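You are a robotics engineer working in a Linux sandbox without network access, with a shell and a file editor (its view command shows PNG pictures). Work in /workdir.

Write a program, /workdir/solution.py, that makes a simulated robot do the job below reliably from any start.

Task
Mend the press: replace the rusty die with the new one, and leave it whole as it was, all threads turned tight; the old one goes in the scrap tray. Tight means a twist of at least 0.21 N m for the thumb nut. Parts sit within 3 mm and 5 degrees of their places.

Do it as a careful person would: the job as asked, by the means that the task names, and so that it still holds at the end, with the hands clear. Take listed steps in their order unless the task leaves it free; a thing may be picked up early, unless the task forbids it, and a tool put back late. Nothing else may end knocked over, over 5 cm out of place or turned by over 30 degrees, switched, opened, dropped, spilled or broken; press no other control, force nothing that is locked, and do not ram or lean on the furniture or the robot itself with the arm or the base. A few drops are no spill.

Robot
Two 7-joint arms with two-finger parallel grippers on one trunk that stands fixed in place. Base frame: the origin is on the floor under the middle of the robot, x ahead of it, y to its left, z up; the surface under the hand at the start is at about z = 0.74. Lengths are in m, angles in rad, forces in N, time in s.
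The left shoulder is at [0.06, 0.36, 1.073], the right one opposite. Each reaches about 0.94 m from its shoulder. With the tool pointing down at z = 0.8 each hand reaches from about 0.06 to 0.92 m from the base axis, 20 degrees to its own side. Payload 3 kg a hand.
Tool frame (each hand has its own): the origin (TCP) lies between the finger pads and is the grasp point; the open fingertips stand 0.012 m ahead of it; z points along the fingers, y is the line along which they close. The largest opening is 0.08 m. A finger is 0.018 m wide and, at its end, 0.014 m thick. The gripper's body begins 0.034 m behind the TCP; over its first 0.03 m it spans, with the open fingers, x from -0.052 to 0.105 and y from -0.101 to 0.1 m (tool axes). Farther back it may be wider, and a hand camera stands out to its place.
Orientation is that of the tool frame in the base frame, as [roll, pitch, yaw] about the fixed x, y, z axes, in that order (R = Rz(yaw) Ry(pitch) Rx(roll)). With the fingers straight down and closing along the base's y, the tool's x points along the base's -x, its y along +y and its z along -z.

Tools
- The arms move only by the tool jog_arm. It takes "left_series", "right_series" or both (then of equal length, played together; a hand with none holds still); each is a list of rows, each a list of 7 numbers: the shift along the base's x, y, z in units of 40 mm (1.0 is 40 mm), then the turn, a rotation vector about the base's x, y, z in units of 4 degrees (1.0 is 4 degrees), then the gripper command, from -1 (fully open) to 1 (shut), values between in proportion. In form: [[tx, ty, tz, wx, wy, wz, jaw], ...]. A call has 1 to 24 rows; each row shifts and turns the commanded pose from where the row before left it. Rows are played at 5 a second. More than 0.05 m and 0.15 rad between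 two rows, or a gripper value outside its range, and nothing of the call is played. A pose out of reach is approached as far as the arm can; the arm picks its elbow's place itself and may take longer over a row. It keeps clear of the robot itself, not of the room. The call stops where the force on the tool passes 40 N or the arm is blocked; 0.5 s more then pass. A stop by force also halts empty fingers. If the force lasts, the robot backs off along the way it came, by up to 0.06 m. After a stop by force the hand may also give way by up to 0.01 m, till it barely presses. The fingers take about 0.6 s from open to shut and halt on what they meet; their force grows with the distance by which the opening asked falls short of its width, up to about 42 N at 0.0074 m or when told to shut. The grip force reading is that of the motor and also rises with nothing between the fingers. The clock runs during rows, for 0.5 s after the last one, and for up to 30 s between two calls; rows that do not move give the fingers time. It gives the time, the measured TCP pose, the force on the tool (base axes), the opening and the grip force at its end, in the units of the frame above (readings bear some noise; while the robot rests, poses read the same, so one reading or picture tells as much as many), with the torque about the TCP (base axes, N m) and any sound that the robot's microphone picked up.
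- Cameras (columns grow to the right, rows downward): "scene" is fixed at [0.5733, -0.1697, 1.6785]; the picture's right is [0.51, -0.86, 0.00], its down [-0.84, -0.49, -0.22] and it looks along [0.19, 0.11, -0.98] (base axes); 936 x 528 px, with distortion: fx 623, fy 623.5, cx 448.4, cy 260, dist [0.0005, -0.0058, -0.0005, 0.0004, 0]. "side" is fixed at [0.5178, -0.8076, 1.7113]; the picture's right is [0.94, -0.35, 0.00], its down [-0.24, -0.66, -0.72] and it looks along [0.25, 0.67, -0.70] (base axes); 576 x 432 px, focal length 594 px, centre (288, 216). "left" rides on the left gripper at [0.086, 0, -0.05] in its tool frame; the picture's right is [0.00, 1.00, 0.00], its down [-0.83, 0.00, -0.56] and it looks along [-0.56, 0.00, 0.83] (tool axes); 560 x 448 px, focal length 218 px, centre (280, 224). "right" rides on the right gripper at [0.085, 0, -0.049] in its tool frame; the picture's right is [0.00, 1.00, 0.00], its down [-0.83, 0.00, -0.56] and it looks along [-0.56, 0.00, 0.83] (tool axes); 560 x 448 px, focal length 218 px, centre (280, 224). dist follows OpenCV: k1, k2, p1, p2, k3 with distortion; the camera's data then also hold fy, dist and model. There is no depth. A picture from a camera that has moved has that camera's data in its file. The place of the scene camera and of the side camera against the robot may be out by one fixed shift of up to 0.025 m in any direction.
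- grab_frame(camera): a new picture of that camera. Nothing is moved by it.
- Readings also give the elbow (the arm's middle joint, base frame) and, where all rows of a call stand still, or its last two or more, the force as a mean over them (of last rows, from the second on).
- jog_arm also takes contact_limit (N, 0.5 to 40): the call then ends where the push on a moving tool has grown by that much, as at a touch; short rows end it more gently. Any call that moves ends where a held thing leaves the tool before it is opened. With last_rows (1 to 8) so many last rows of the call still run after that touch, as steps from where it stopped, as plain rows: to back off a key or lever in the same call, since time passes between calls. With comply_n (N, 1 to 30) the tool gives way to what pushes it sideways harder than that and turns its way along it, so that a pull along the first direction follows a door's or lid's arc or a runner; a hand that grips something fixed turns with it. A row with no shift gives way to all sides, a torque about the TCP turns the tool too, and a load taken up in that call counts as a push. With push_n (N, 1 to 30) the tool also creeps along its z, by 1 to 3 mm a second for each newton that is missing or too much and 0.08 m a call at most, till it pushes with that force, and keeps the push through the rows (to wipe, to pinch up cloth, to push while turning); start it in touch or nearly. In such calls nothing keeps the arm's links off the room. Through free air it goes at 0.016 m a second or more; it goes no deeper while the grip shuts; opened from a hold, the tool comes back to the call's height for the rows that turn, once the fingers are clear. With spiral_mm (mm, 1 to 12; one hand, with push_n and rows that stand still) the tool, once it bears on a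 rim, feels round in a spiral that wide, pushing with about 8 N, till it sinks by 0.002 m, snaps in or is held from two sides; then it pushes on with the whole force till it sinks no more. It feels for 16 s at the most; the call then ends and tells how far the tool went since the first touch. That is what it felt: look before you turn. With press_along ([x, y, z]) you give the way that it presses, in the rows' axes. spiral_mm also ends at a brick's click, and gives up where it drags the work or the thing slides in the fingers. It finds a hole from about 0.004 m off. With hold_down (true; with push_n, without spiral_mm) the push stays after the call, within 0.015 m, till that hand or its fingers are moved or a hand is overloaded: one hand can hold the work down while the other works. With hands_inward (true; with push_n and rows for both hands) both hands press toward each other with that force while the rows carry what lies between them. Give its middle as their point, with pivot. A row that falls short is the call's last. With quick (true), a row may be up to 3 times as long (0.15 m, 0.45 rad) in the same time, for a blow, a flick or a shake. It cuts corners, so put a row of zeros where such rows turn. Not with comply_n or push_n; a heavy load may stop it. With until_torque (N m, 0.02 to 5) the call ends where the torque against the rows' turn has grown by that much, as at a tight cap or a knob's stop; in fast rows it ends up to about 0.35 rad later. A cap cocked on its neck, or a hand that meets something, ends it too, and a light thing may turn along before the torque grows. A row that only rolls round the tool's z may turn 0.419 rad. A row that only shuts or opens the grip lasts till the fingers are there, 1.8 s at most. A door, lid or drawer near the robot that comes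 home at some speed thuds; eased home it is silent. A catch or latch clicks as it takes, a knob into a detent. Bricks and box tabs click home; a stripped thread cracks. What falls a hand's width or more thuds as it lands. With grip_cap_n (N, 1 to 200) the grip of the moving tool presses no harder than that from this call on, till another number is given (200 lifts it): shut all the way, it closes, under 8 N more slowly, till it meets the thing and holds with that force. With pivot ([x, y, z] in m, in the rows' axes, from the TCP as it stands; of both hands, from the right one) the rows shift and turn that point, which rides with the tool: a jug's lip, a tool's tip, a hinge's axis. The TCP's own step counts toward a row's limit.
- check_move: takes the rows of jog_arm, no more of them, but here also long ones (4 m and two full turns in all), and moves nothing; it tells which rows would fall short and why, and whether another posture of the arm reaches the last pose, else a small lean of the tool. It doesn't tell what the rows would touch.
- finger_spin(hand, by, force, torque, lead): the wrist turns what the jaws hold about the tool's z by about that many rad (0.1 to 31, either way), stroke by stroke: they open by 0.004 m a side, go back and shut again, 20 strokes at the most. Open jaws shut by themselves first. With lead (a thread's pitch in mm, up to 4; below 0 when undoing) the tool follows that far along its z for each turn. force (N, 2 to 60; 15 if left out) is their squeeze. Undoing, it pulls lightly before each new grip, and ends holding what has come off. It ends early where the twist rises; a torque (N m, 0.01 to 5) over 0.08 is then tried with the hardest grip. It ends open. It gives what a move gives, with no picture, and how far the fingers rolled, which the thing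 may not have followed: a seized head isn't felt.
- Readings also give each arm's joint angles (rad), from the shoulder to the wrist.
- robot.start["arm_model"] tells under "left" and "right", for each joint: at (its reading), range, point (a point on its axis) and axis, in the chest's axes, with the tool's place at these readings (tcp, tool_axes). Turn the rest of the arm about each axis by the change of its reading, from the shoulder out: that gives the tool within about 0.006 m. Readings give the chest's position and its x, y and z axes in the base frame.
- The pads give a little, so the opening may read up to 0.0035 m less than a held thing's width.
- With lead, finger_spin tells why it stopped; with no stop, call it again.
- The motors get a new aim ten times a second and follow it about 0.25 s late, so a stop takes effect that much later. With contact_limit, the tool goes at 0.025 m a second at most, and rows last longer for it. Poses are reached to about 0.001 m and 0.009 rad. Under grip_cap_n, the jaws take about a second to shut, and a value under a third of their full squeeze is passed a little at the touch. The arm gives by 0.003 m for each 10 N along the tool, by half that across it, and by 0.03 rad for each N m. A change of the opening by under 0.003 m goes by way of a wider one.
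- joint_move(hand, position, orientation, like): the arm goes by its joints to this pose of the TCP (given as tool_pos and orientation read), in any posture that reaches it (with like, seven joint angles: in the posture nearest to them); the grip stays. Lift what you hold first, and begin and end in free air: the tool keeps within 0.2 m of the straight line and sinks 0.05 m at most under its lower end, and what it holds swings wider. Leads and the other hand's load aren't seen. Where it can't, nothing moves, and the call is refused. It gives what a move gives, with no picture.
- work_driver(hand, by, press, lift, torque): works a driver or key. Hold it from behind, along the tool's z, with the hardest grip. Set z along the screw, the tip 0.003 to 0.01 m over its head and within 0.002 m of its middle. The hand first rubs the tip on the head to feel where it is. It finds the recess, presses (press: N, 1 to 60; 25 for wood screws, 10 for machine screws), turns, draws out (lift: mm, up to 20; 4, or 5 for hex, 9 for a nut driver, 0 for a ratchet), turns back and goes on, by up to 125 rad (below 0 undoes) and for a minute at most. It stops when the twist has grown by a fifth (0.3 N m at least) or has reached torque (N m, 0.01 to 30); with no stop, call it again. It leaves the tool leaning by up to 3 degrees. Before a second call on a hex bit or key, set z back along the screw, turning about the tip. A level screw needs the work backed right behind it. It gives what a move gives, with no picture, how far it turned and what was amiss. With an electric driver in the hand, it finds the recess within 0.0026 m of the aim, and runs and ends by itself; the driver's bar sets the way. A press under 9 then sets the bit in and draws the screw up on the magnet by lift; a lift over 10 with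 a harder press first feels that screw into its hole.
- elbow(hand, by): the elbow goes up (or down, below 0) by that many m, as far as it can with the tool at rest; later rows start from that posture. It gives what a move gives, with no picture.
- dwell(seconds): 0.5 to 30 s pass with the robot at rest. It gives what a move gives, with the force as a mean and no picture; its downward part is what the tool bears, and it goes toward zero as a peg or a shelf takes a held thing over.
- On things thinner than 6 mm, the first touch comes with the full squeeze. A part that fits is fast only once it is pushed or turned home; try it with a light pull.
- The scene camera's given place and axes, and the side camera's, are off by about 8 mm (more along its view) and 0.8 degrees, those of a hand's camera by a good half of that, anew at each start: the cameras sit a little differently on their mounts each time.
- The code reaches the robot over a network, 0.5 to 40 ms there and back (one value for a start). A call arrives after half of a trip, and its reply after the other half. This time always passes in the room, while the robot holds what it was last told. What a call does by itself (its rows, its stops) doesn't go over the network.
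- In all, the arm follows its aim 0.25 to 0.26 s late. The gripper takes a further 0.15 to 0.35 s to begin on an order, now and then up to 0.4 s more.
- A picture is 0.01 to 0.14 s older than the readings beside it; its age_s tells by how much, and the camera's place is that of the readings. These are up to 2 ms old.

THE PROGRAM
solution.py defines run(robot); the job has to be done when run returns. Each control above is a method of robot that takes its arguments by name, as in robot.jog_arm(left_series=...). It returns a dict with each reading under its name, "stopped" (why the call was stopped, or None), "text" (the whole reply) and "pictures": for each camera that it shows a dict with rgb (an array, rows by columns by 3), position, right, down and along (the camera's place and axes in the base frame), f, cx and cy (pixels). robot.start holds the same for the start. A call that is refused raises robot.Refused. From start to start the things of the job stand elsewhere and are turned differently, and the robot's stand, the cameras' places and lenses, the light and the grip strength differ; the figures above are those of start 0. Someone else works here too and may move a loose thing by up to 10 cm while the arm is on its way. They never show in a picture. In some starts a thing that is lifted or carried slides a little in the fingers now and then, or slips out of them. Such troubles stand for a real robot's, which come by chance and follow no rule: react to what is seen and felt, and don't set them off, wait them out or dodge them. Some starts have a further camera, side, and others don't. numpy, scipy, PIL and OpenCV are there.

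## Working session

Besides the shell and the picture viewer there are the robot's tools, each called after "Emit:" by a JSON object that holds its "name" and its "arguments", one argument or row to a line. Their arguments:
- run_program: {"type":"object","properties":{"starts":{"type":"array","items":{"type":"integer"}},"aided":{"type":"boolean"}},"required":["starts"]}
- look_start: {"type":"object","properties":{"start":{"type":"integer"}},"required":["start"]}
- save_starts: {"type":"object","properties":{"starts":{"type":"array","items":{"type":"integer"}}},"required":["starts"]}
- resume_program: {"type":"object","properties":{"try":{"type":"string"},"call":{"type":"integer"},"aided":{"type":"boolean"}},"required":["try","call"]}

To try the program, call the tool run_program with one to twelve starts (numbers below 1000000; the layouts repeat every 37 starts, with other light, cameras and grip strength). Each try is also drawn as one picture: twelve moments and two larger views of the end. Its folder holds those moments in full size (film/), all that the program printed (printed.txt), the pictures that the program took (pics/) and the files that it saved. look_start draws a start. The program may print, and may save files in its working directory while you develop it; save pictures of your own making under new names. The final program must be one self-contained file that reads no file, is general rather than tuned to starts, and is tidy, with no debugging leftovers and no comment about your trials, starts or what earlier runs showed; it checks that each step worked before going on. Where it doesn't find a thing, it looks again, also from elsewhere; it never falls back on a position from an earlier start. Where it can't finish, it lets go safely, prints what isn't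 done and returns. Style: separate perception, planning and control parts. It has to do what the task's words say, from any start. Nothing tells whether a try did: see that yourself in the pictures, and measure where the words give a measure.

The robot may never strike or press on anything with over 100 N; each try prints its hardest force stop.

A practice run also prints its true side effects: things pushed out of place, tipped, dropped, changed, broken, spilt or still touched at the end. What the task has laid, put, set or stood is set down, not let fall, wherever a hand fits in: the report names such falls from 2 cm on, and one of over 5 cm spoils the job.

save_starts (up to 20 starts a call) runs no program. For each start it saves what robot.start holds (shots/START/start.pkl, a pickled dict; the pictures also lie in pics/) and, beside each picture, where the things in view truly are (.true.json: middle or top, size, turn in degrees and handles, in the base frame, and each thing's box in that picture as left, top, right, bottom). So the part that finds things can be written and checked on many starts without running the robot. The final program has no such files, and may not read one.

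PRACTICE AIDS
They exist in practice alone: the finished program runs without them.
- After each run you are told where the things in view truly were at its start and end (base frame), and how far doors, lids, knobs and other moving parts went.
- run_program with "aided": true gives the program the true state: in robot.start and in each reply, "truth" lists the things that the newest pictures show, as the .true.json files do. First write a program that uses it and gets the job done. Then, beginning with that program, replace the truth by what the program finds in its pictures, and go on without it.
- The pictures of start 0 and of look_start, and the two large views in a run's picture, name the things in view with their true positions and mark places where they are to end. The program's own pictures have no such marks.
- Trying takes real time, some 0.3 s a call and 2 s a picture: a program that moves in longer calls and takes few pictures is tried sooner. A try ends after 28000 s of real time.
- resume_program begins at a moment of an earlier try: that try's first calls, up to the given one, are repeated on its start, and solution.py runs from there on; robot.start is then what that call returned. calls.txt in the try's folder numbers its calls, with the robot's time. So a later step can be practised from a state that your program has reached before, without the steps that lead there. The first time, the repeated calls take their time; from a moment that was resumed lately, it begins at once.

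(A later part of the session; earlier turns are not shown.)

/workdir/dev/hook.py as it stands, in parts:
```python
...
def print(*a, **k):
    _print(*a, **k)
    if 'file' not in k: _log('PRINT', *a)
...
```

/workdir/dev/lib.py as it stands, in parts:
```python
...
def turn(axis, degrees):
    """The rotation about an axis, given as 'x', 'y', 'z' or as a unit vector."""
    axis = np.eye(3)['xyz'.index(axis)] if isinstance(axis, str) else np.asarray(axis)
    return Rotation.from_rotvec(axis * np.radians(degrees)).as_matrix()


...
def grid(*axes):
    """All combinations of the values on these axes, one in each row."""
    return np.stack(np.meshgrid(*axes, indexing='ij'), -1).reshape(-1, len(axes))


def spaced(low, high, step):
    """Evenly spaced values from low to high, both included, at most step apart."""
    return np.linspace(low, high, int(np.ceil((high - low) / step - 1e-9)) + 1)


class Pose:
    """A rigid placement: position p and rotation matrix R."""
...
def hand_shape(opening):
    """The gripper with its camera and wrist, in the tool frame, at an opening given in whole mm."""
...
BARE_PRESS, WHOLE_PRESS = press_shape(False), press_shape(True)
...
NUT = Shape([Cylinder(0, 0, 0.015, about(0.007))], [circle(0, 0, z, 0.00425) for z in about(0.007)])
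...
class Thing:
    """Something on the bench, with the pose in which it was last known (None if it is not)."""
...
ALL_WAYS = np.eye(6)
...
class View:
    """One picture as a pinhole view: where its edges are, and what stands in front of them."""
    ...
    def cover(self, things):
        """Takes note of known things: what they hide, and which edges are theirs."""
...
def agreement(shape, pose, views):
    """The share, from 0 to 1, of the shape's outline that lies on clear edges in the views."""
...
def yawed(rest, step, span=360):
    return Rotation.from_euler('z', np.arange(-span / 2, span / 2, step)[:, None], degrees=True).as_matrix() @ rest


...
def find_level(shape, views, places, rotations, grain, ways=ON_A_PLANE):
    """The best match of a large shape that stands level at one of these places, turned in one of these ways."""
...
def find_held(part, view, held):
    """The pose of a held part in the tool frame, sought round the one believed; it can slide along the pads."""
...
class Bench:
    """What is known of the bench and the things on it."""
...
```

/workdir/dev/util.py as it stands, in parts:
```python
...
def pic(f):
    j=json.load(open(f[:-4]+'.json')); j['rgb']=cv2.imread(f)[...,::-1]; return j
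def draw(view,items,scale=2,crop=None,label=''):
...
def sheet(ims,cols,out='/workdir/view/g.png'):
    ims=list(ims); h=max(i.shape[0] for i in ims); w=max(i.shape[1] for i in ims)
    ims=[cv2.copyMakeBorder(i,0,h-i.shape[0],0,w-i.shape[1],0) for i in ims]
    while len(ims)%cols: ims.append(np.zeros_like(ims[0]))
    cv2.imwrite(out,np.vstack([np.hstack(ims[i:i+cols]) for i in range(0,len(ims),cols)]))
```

```bash
cd /workdir && cut -c1-260 runs/016_start1/log.txt; sed -n '/^\[7[0-9] /,/^\[9[0-3] /p' runs/016_start1/moves.txt | cut -c1-330; sed -n '/^\[8[0-9] /p' runs/016_start1/moves.txt | wc -l; wc -l src/*
```

```text
[0 0s] ===== survey [] real 0
[9 15s] find_level press [3] n 1448 0.60 [ 0.7641 -0.0227  0.74  ] 0.2 (2.4s)
[27 53s] find_level press [3] n 529 0.63 [ 0.7631 -0.0218  0.7433] 0.0 (0.5s)
[27 53s] find_level press [6] n 529 0.65 [ 0.7754 -0.0121  0.7367] -0.5 
[27 53s] find_level press [8] n 529 0.75 [ 0.7729 -0.0183  0.7606] 0.3 (0.6s)
[27 53s] find_level press [9] n 529 0.59 [ 0.7817 -0.0103  0.7373] -0.2 (0.7s)
[27 53s] find_level press [11] n 529 0.59 [ 0.7661 -0.022   0.7399] -0.3 (0.5s)
[27 53s] find_level press [13] n 529 0.57 [ 0.7621 -0.0118  0.7398] -0.3 
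[27 53s] find_level press [15] n 529 0.76 [ 0.7672 -0.0108  0.7433] 0.0 
[27 53s] find_level press [17] n 529 0.76 [ 0.7719 -0.0138  0.7433] -0.0 
[27 53s] find_level press [21] n 529 0.72 [ 0.7718 -0.0162  0.7334] -0.5 
[27 53s] find_level press [23] n 529 0.49 [ 0.7717 -0.0162  0.7375] -0.6 
[27 53s] find_level press [25] n 529 0.63 [ 0.7684 -0.0077  0.7377] -0.2 
[27 53s] find_level press [27] n 529 0.72 [ 0.7659 -0.0165  0.7338] -0.5 
[27 53s] calibrate n 12 press [ 0.7678 -0.0154  0.7394] yaw 0.29 misfit 0.76 left [2.2 2.9 4.2] [ 0.1  0.6 -0.1] right [-1.5  0.7 -5.4] [ 0.7 -0.2 -0.8] scene [-5.1  0.4 19.9] [-0.5 -0.   0.1] side [  9.9   4.9 -10.3] [ 0.  -0.7  0.4] 
[27 53s] find_level tray [3, 6, 8, 9] n 848 0.73 [0.8262 0.2548 0.7394] 0.2 (1.9s)
[27 53s] find_level block [3, 6, 8] n 1615 0.75 [ 0.8193 -0.2651  0.7394] 0.4 (1.6s)
[27 53s] recognise new die [3, 6, 8] 0.69 [ 0.6993 -0.1635  0.7529] yaw -26.3 tilt 0.0 ERR [ 0.3 -0.5 -0.1] yaw 0.7 (true tilt 0) ; 0.33 [ 0.9791 -0.4663  0.7555] yaw -10.6 tilt 14.7 ERR [ 280.1 -303.3    2.5] yaw 16.4 (true tilt 0) (3.1s)
[27 53s] ===== take_off ['right thumb nut'] real 45
[93 168s] placing right thumb nut [ 0.6378 -0.27    0.7534] att [  0.  -0. 187.] tilt 0 
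[95 171s] find_held right thumb nut 0.51 d [-15.7  -0.    9.3] ang 9.7 [ 0.6224 -0.2711  0.7662] yaw -83.1 tilt 9.6 ERR [-15.6  -2.1  -9.8] yaw 0.0 (true tilt 0) 
[95 171s] placing right thumb nut [ 0.6505 -0.2685  0.7652] att [  1. -10. 187.] tilt 0 
[98 175s] PRINT Trouble: the right thumb nut did not meet the bench at its height.
[99 177s] placing right thumb nut [ 0.6502 -0.4629  0.7652] att [ -2.  -9. 167.] tilt 0 
[101 180s] find_held right thumb nut 0.45 d [ 0.1 -0.   0.5] ang 3.5 [ 0.6381 -0.4595  0.7761] yaw -103.3 tilt 3.4 ERR [-13.9   3.5 -12.9] yaw 0.0 (true tilt 10) 
[101 180s] placing right thumb nut [ 0.6511 -0.4631  0.7649] att [ -1.  -6. 167.] tilt 0 
[104 184s] PRINT Trouble: the right thumb nut did not meet the bench at its height.
[105 186s] placing right thumb nut [ 0.7411 -0.5132  0.7649] att [ -1.  -6. 167.] tilt 0 
[107 188s] find_held right thumb nut 0.47 d [ 0.6 -0.  -0.7] ang 0.4 [ 0.7281 -0.5093  0.7769] yaw -103.3 tilt 0.2 ERR [-13.9   3.7 -12.1] yaw 0.0 (true tilt 7) 
[109 190s] PRINT Trouble: the right thumb nut did not meet the bench at its height.
[110 192s] placing right thumb nut [ 0.8211 -0.5331  0.7649] att [ -1.  -6. 167.] tilt 0 
[112 194s] find_held right thumb nut 0.45 d [-0.3 -0.  -0.3] ang 0.3 [ 0.8078 -0.5294  0.7767] yaw -103.3 tilt 0.4 ERR [-15.2   3.6 -12.3] yaw 0.0 (true tilt 7) 
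[114 197s] PRINT Trouble: the right thumb nut did not meet the bench at its height.
[114 197s] PRINT Stopped, because the hands do not come free. Not done: take the right thumb nut off; take the left thumb nut off; take the bridge off; put the rusty die in the scrap tray; fit the new die; put the bridge back; screw the right thumb nut on tigh
[116 204s] END real 150
[70 134.5] jog_arm r 1  [0.7679, -0.0735, 0.8264] [-1.0, 0.3, 0.7] [0.01, -0.01, 0.0] 0.0414 0.0 
[71 136.0] jog_arm r 1 {'grip_cap_n': 20} [0.768, -0.0737, 0.8267] [0.1, 0.6, -0.9] [-0.02, 0.0, 0.01] 0.0296 17.3 
[72 138.9] jog_arm r 12 {'quick': True} [0.7678, -0.0735, 0.8275] [-2.5, 3.3, -1.0] [-0.07, -0.01, -0.01] 0.0296 17.0 
[73 139.7] jog_arm r 1  [0.7678, -0.0735, 0.8275] [-0.8, 2.7, -5.3] [0.0, 0.06, 0.01] 0.0296 17.8 
[74 140.4] jog_arm r 1  [0.7678, -0.0735, 0.8275] [-3.2, 2.0, -0.2] [0.02, 0.04, 0.04] 0.0296 16.9 
[75 141.5] jog_arm r 1  [0.7684, -0.0741, 0.8275] [0.6, 0.2, 0.0] [0.0, 0.03, 0.0] 0.0406 0.1 
[76 144.4] jog_arm r 12  [0.7686, -0.0739, 0.8273] [0.1, -0.9, -1.4] [0.03, 0.01, -0.01] 0.0406 0.0 
[77 145.2] jog_arm r 1  [0.7683, -0.0736, 0.8273] [0.0, 0.1, 0.4] [0.0, 0.02, 0.0] 0.0406 0.0 
[78 145.9] jog_arm r 1  [0.7677, -0.073, 0.8275] [0.2, -0.2, 0.0] [0.02, 0.02, -0.04] 0.0406 0.0 
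[79 146.6] jog_arm r 1  [0.7684, -0.0736, 0.8275] [1.1, 0.4, -1.3] [0.02, -0.03, -0.03] 0.0406 0.1 
[80 148.7] jog_arm r 1 {'grip_cap_n': 20} [0.7681, -0.0738, 0.8273] [0.1, -0.2, -0.6] [-0.01, 0.02, 0.0] 0.0288 17.5 
[81 151.7] jog_arm r 12 {'quick': True} [0.7672, -0.0735, 0.8285] [-0.6, 0.9, -0.5] [0.0, 0.01, 0.0] 0.0288 17.0 
[82 152.4] jog_arm r 1  [0.7672, -0.0735, 0.8285] [0.7, 1.0, -6.1] [0.01, -0.08, 0.02] 0.0288 17.3 
[83 153.2] jog_arm r 1  [0.7672, -0.0735, 0.8285] [-1.1, -0.4, -1.4] [0.02, 0.01, 0.04] 0.0288 17.2 
[84 154.6] jog_arm r 1  [0.7676, -0.0735, 0.8289] [0.3, -0.6, 0.6] [0.0, 0.0, 0.01] 0.041 0.0 
[85 157.5] jog_arm r 12  [0.7679, -0.0734, 0.8275] [-0.8, 0.2, -1.3] [0.02, 0.0, 0.0] 0.041 0.0 
[86 158.2] jog_arm r 1  [0.7687, -0.0738, 0.8285] [1.1, 0.2, 0.4] [0.0, -0.01, -0.01] 0.041 0.0 
[87 159.0] jog_arm r 1  [0.7677, -0.0731, 0.8286] [0.4, -0.1, -0.4] [-0.02, -0.01, 0.02] 0.041 0.1 
[88 159.7] jog_arm r 1  [0.768, -0.0733, 0.8285] [-0.2, -0.1, 0.0] [-0.02, 0.04, 0.02] 0.041 0.0 
[89 161.2] jog_arm r 1 {'grip_cap_n': 20} [0.7679, -0.0738, 0.828] [-0.6, 0.2, 0.1] [-0.02, -0.03, 0.0] 0.0296 17.6 
[90 164.3] jog_arm r 12 {'quick': True} [0.7678, -0.0735, 0.8297] [-0.6, 0.6, -0.6] [-0.01, 0.0, -0.01] 0.0295 20.8 
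10
  331 src/a_geometry.py
  173 src/b_vision.py
  237 src/c_search.py
  295 src/d_planning.py
  156 src/e_control.py
  573 src/f_job.py
 1765 total
```

```bash
cd /workdir && cat >> dev/util.py <<'E'
import lib
from lib import *
def load_view(run,n,eye=None):
    f=glob.glob(f'{run}/pics/{n:03d}_*.png')[0]; r=pickle.load(open(f'{run}/v{n:04d}.pkl','rb'))
    hand=None if r['hand'] is None else Thing('hand',hand_shape(round(r['hand'][2]*1000)),Pose(*r['hand'][:2]))
    v=View(pic(f),Pose(*r['mount']),hand); v.n=n; v.truth=r['truth']; v.cam=f.split('_')[-1][:-4]
    if eye is not None: v.eye=eye; v.cover([])
    return v
def things_by_name():
    b=Bench(); return {t.name:t for t in [b.press,b.tray,b.block,*b.nuts,b.bridge,b.rusty_die,b.new_die]}
def load_query(f):
    q=pickle.load(open(f,'rb')); run=f.rsplit('/',1)[0]; T=things_by_name()
    q['views']=[load_view(run,n,Pose(p,R)) for n,p,R in q['views']]; q['part']=T[q['part']]
    for n,p,R in q['others']: T[n].pose=Pose(p,R)
    q['others']=[T[n] for n,_,_ in q['others']]
    return q
def true_pose(truth,name,shape,near=None):
    name={'bridge':'punch bridge'}.get(name,'thumb nut' if 'nut' in name else name)
    c=[x for x in truth if x['name']==name]
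    if not c: return None
    x=min(c,key=lambda x:0 if near is None else np.linalg.norm(np.array(x['centre'])-near))
    p=Pose(np.array(x['centre'])-(shape.low+shape.high)/2,turn('z',x['yaw']+90)); p.true_tilt=x['tilt']; return p
E
cat > dev/t3.py <<'E'
from util import *
run='runs/016_start1'; ims=[]
q=load_query(run+'/q0095_held.pkl'); v=q['views'][0]; held=Pose(*q['held']); m=find_held(q['part'],v,held)
print(agreement(NUT,v.hand.pose@held,[v]),m.score)
ims.append(draw(v,[(NUT,v.hand.pose@held),(NUT,v.hand.pose@m.pose)],4,600))
ims.append(cv2.resize(np.dstack([np.clip(v.depth*1500,0,255)]*3).astype(np.uint8)//2+v.rgb[...,::-1].clip(0,255).astype(np.uint8)//2,(750,600)))
rough=Pose((0.7641,-0.0227,0.74))
for n in (11,13,23,25):
    v=load_view(run,n); pl=grid(spaced(-.044,.044,.004),spaced(-.044,.044,.004),[0])+rough.p
    m=find_level(WHOLE_PRESS,[v],pl,yawed(rough.R,2,10),0.004,ALL_WAYS); print(m.score,m.pose.tilt); ims.append(draw(v,[(WHOLE_PRESS,m.pose)],2,600))
sheet(ims,3)
E
python3 dev/t3.py
```

```text
Traceback (most recent call last):
  File "/workdir/dev/t3.py", line 3, in <module>
    q=load_query(run+'/q0095_held.pkl'); v=q['views'][0]; held=Pose(*q['held']); m=find_held(q['part'],v,held)
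  File "/workdir/dev/util.py", line 35, in load_query
    q['views']=[load_view(run,n,Pose(p,R)) for n,p,R in q['views']]; q['part']=T[q['part']]
                ~~~~~~~~~^^^^^^^^^^^^^^^^^
  File "/workdir/dev/util.py", line 26, in load_view
    f=glob.glob(f'{run}/pics/{n:03d}_*.png')[0]; r=pickle.load(open(f'{run}/v{n:04d}.pkl','rb'))
      ~~~~~~~~~~~~~~~~~~~~~~~~~~~~~~~~~~~~~~^^^
IndexError: list index out of range
```

View /workdir/view/g.png

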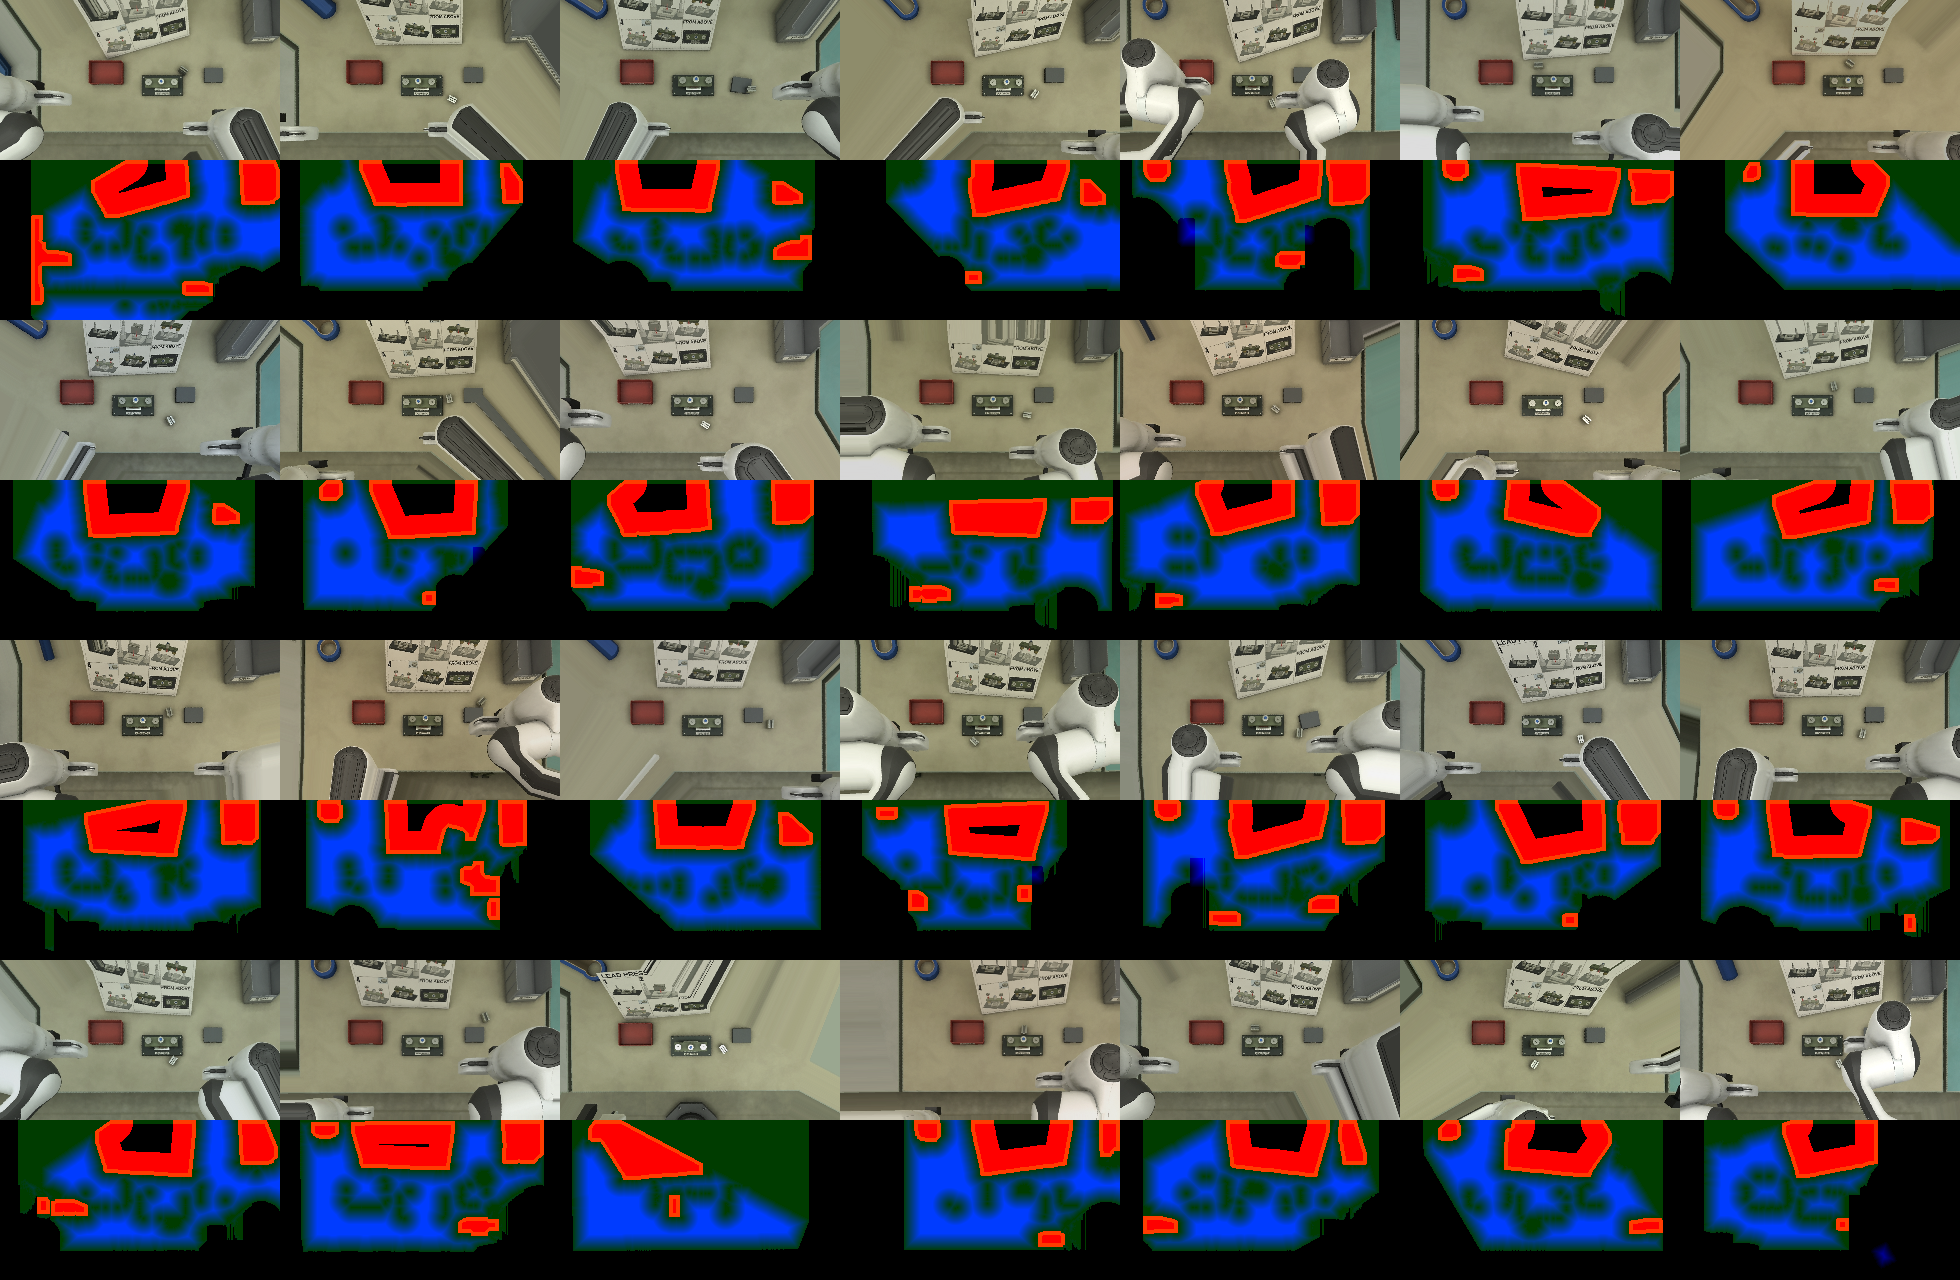

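```bash
cd /workdir && wc -l src/*.py && cat build.sh && cat dev/hook.py && cat dev/util.py && ls runs/016_start1 | head -50 && ls runs/016_start1/pics | head -80
```

```text
  331 src/a_geometry.py
  173 src/b_vision.py
  237 src/c_search.py
  295 src/d_planning.py
  156 src/e_control.py
  573 src/f_job.py
 1765 total
#!/bin/bash
# build.sh final | dev [extra python lines]
cd /workdir
cat src/[a-f]_*.py > dev/lib.py
if [ "$1" = final ]; then cp dev/lib.py solution.py; else cat dev/lib.py dev/hook.py > solution.py; echo "$2" >> solution.py; fi
python3 -m py_compile solution.py && wc -l dev/lib.py


# ---------------------------------------------------------------- development logging (not shipped)
import time as _time, pickle as _pickle, traceback as _tb, os as _os
np.set_printoptions(precision=4, suppress=True, linewidth=170)
_S = dict(n=0, truth={}, body=None, dump=0, all=[])
_LOG = open('log.txt', 'w', buffering=1)
def _log(*a):
    b = _S['body']; print('[%d %.0fs]' % (_S['n'], b.readings['t'] if b else 0), *a, file=_LOG)
_print = print
def print(*a, **k):
    _print(*a, **k)
    if 'file' not in k: _log('PRINT', *a)
def _note(r):
    t = r.get('truth')
    if t is not None and r.get('pictures'):
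        _S['all'] = t['things'] if isinstance(t, dict) else t
class _Proxy:
    def __init__(s, r): s._r = r; s.start = r.start; s.Refused = r.Refused; _note(r.start)
    def __getattr__(s, name):
        def call(**k):
            r = getattr(s._r, name)(**k); _S['n'] += 1; _note(r)
            ex = [l for l in r['text'].split('\n') if l and not l.startswith(('left_', 'right_', 'chest', 't:', 'right joints', 'left joints'))]
            if name != 'grab_frame':
                side = 'left' if 'left_series' in k else 'right'
                opts = {a: b for a, b in k.items() if 'series' not in a}
                _print('[%d %.1f]' % (_S['n'], r['t']), name, side[0], len(k.get(side + '_series', [])), opts or '', r[side + '_tool_pos'], r[side + '_ft_force'], r[side + '_ft_torque'], r[side + '_opening'], r[side + '_finger_force'], ' | '.join(ex)[:330], file=_CALLS)
                if (r['stopped'] and 'contact_limit' not in k and 'until_torque' not in k) or any(w in r['text'] for w in ('out of reach', 'thud', 'crack', 'left the')): _log('  NOTE', name, opts, ' | '.join(ex)[:260])
            return r
        return call
_CALLS = open('moves.txt', 'w', buffering=1)
def _err(thing, pose):
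    name = {'bridge': 'punch bridge'}.get(thing.name, 'thumb nut' if 'nut' in thing.name else thing.name)
    c = [x for x in _S['all'] if x['name'] == name]
    if pose is None: return 'none'
    mid = pose.outward((thing.shape.low + thing.shape.high) / 2)
    s = '%s yaw %.1f tilt %.1f' % (mid, pose.yaw, pose.tilt)
    if not c: return s
    x = min(c, key=lambda x: np.linalg.norm(mid - x['centre']))
    return s + ' ERR %s yaw %.1f (true tilt %s)' % (((mid - x['centre']) * 1000).round(1), wrapped(pose.yaw - x['yaw'] - 90, 180) if 'nut' not in name else 0, x['tilt'])
def _wrap(owner, name, show, dump=False):
    space = globals() if owner is None else None
    f = space[name] if space else getattr(owner, name)
    def g(*a, **k):
        t = _time.time(); r = f(*a, **k)
        _log(name, show(r, *a, **k), '(%.1fs)' % (_time.time() - t) if _time.time() - t > 0.5 and owner is None else '')
        return r
    if space: space[name] = g
    else: setattr(owner, name, g)
_vi = View.__init__
def _view_init(s, picture, mount=Pose(), hand=None):
    _vi(s, picture, mount, hand); s.n = _S['n']
    rec = dict(n=s.n, mount=(mount.p, mount.R), hand=None if hand is None else (hand.pose.p, hand.pose.R, hand.shape.solids[3].low[1] * 2), truth=_S['all'])
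    _pickle.dump(rec, open('v%04d.pkl' % s.n, 'wb'))
View.__init__ = _view_init
def _dump(kind, part, views, others, **extra):
    _S['dump'] += 1
    _pickle.dump(dict(kind=kind, part=part.name, views=[(v.n, v.eye.p, v.eye.R) for v in views], others=[(t.name, t.pose.p, t.pose.R) for t in others], truth=_S['all'], **extra), open('q%04d_%s.pkl' % (_S['n'], kind), 'wb'))
    return ''
_wrap(None, 'recognise', lambda r, part, views, others, level, places, any_way, seats=(), count=1: _dump('rec', part, views, others, level=level, places=places.astype('f4'), any_way=any_way, seats=[(s.p, s.R) for s in seats], count=count) + '%s %s ' % (part.name, [v.n for v in views]) + ' ; '.join('%.2f %s' % (m.score, _err(part, m.pose)) for m in r))
_wrap(None, 'find_held', lambda r, part, view, held: _dump('held', part, [view], [], held=(held.p, held.R)) + '%s %.2f d %s ang %.1f %s' % (part.name, r.score, ((r.pose.p - held.p) * 1000).round(1), part.gap(r.pose, held)[1], _err(part, view.hand.pose @ r.pose)))
_wrap(None, 'calibrate', lambda r, sightings, press: 'n %d press %s yaw %.2f misfit %.2f ' % (len(sightings), r[0].p, r[0].yaw, r[2]) + ' '.join('%s %s %s' % (c, (m.p * 1000).round(1), Rotation.from_matrix(m.R).as_rotvec(True).round(1)) for c, m in r[1].items()))
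_wrap(None, 'find_level', lambda r, shape, views, places, *a, **k: '%s %s n %d %.2f %s %.1f' % ({WHOLE_PRESS: 'press', TRAY: 'tray', BLOCK: 'block'}[shape], [v.n for v in views], len(places), r.score, r.pose.p, r.pose.yaw))
_wrap(None, 'best_any_grasp', lambda r, part, reaches, obstacles, tried: None if r is None else '%s %s w %.3f att %s room %.4f spare %.3f' % (part.name, r.reach.side, r.grip.width, r.reach.attitude(part.pose @ r.tool).round(), r.room(part.pose, obstacles), r.reach.spare(part.pose @ r.tool)))
_wrap(None, 'placing', lambda r, part, held, reach, *a: None if r is None else '%s %s att %s tilt %.0f' % (part.name, r.p, reach.attitude(r).round(), part.like(r @ held, np.eye(3)).tilt))
_sm = settle_match
_cf = Lookout.confirm
def _confirm(s, arm, part):
    global settle_match
    def sm(part, pose, views, relief):
        m = _sm(part, pose, views, relief); d, a = part.gap(m.pose, pose)
        _dump('confirm', part, views, s.bench.things(part), pose=(pose.p, pose.R), level=s.bench.level)
        _log('confirm', part.name, '%.2f gap %.1f mm %.1f deg' % (m.score, d * 1000, a), _err(part, m.pose)); return m
    settle_match = sm
    try: return _cf(s, arm, part)
    finally: settle_match = _sm
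Lookout.confirm = _confirm
_ach = Job.achieve
def _achieve(s, stage):
    _log('=====', getattr(stage, 'func', stage).__name__, [a.name for a in getattr(stage, 'args', [])], 'real %.0f' % (_time.time() - _S['t0']))
    _pickle.dump(_state(s), open('state%04d.pkl' % _S['n'], 'wb'))
    return _ach(s, stage)
Job.achieve = _achieve
def _state(job):
    b = job.bench
    return dict(mounts={c: (m.p, m.R) for c, m in job.crew.body.mounts.items()}, level=b.level, surface=None if b.surface is None else b.surface.__dict__,
                things={t.name: (t.pose.p, t.pose.R, getattr(t, 'sure', None)) for t in b.things()}, asked={k: a.asked for k, a in job.crew.arms.items()})
def _restore(job, st):
    b = job.bench; b.level = st['level']; job.crew.body.mounts.update({c: Pose(*m) for c, m in st['mounts'].items()})
    b.surface = Surface.__new__(Surface); b.surface.__dict__.update(st['surface'])
    for t in [b.press, b.tray, b.block, *b.nuts, b.bridge, b.rusty_die, b.new_die]:
        if t.name in st['things']: p, R, t.sure = st['things'][t.name]; t.pose = Pose(p, R)
    for k, a in job.crew.arms.items(): a.asked = st['asked'][k]
def run(robot):
    _S['t0'] = _time.time()
    job = Job(_Proxy(robot)); _S['body'] = job.crew.body
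    if RESUME: _restore(job, _pickle.load(open(RESUME, 'rb')))
    if STAGES:
        st = job.stages(); job.stages = lambda: [st[i] for i in STAGES]
    try: (EXPERIMENT or Job.run)(job)
    except Exception: _log(_tb.format_exc()); _print(_tb.format_exc()[-700:])
    _log('END real %.0f' % (_time.time() - _S['t0']))
RESUME = STAGES = EXPERIMENT = None
import json,glob,pickle,time,cv2,numpy as np,sys
sys.path.insert(0,'/workdir/dev')
np.set_printoptions(precision=4,suppress=True,linewidth=170)
def pic(f):
    j=json.load(open(f[:-4]+'.json')); j['rgb']=cv2.imread(f)[...,::-1]; return j
def draw(view,items,scale=2,crop=None,label=''):
    im=np.clip(view.rgb[...,::-1],0,255).astype(np.uint8); im=cv2.resize(im,None,fx=scale,fy=scale,interpolation=cv2.INTER_CUBIC)
    cols=[(0,0,255),(255,0,0),(0,200,0),(255,0,255),(0,255,255),(255,255,0)]
    cen=None
    for k,(shape,pose) in enumerate(items):
        px=view.outline(shape,pose)[1]
        if cen is None: cen=(view.project(pose.outward((shape.low+shape.high)/2))[0]*scale).astype(int)
        for p in px: cv2.circle(im,(int(((p[0]+.5)*scale-.5)*16),int(((p[1]+.5)*scale-.5)*16)),16,cols[k%6],-1,cv2.LINE_AA,4)
    if crop:
        im=cv2.copyMakeBorder(im,crop,crop,crop,crop,0); cen=np.clip(cen,0,np.array(im.shape[1::-1])-2*crop); im=im[cen[1]+crop//2:cen[1]+crop//2+crop,cen[0]+crop//2:cen[0]+crop//2+crop].copy()
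    cv2.putText(im,label,(4,16),0,0.5,(0,255,255),2)
    return im
def sheet(ims,cols,out='/workdir/view/g.png'):
    ims=list(ims); h=max(i.shape[0] for i in ims); w=max(i.shape[1] for i in ims)
    ims=[cv2.copyMakeBorder(i,0,h-i.shape[0],0,w-i.shape[1],0) for i in ims]
    while len(ims)%cols: ims.append(np.zeros_like(ims[0]))
    cv2.imwrite(out,np.vstack([np.hstack(ims[i:i+cols]) for i in range(0,len(ims),cols)]))
import lib
from lib import *
def load_view(run,n,eye=None):
    f=glob.glob(f'{run}/pics/{n:03d}_*.png')[0]; r=pickle.load(open(f'{run}/v{n:04d}.pkl','rb'))
    hand=None if r['hand'] is None else Thing('hand',hand_shape(round(r['hand'][2]*1000)),Pose(*r['hand'][:2]))
    v=View(pic(f),Pose(*r['mount']),hand); v.n=n; v.truth=r['truth']; v.cam=f.split('_')[-1][:-4]
    if eye is not None: v.eye=eye; v.cover([])
    return v
def things_by_name():
    b=Bench(); return {t.name:t for t in [b.press,b.tray,b.block,*b.nuts,b.bridge,b.rusty_die,b.new_die]}
def load_query(f):
    q=pickle.load(open(f,'rb')); run=f.rsplit('/',1)[0]; T=things_by_name()
    q['views']=[load_view(run,n,Pose(p,R)) for n,p,R in q['views']]; q['part']=T[q['part']]
    for n,p,R in q['others']: T[n].pose=Pose(p,R)
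    q['others']=[T[n] for n,_,_ in q['others']]
    return q
def true_pose(truth,name,shape,near=None):
    name={'bridge':'punch bridge'}.get(name,'thumb nut' if 'nut' in name else name)
    c=[x for x in truth if x['name']==name]
    if not c: return None
    x=min(c,key=lambda x:0 if near is None else np.linalg.norm(np.array(x['centre'])-near))
    p=Pose(np.array(x['centre'])-(shape.low+shape.high)/2,turn('z',x['yaw']+90)); p.true_tilt=x['tilt']; return p
calls.txt
film
film.png
log.txt
moves.txt
pics
printed.txt
q0027_rec.pkl
q0095_held.pkl
q0101_held.pkl
q0107_held.pkl
q0112_held.pkl
solution.py
state0000.pkl
state0027.pkl
v0003.pkl
v0006.pkl
v0008.pkl
v0009.pkl
v0011.pkl
v0013.pkl
v0015.pkl
v0017.pkl
v0021.pkl
v0023.pkl
v0025.pkl
v0027.pkl
v0095.pkl
v0101.pkl
v0107.pkl
v0112.pkl
000_left.json
000_left.png
000_right.json
000_right.png
000_scene.json
000_scene.png
000_side.json
000_side.png
003_left.json
003_left.png
007_right.json
007_right.png
010_scene.json
010_scene.png
011_side.json
011_side.png
014_left.json
014_left.png
016_left.json
016_left.png
019_left.json
019_left.png
021_left.json
021_left.png
027_right.json
027_right.png
029_right.json
029_right.png
032_right.json
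032_right.png
034_right.json
034_right.png
116_right.json
116_right.png
123_right.json
123_right.png
130_right.json
130_right.png
136_right.json
136_right.png
```

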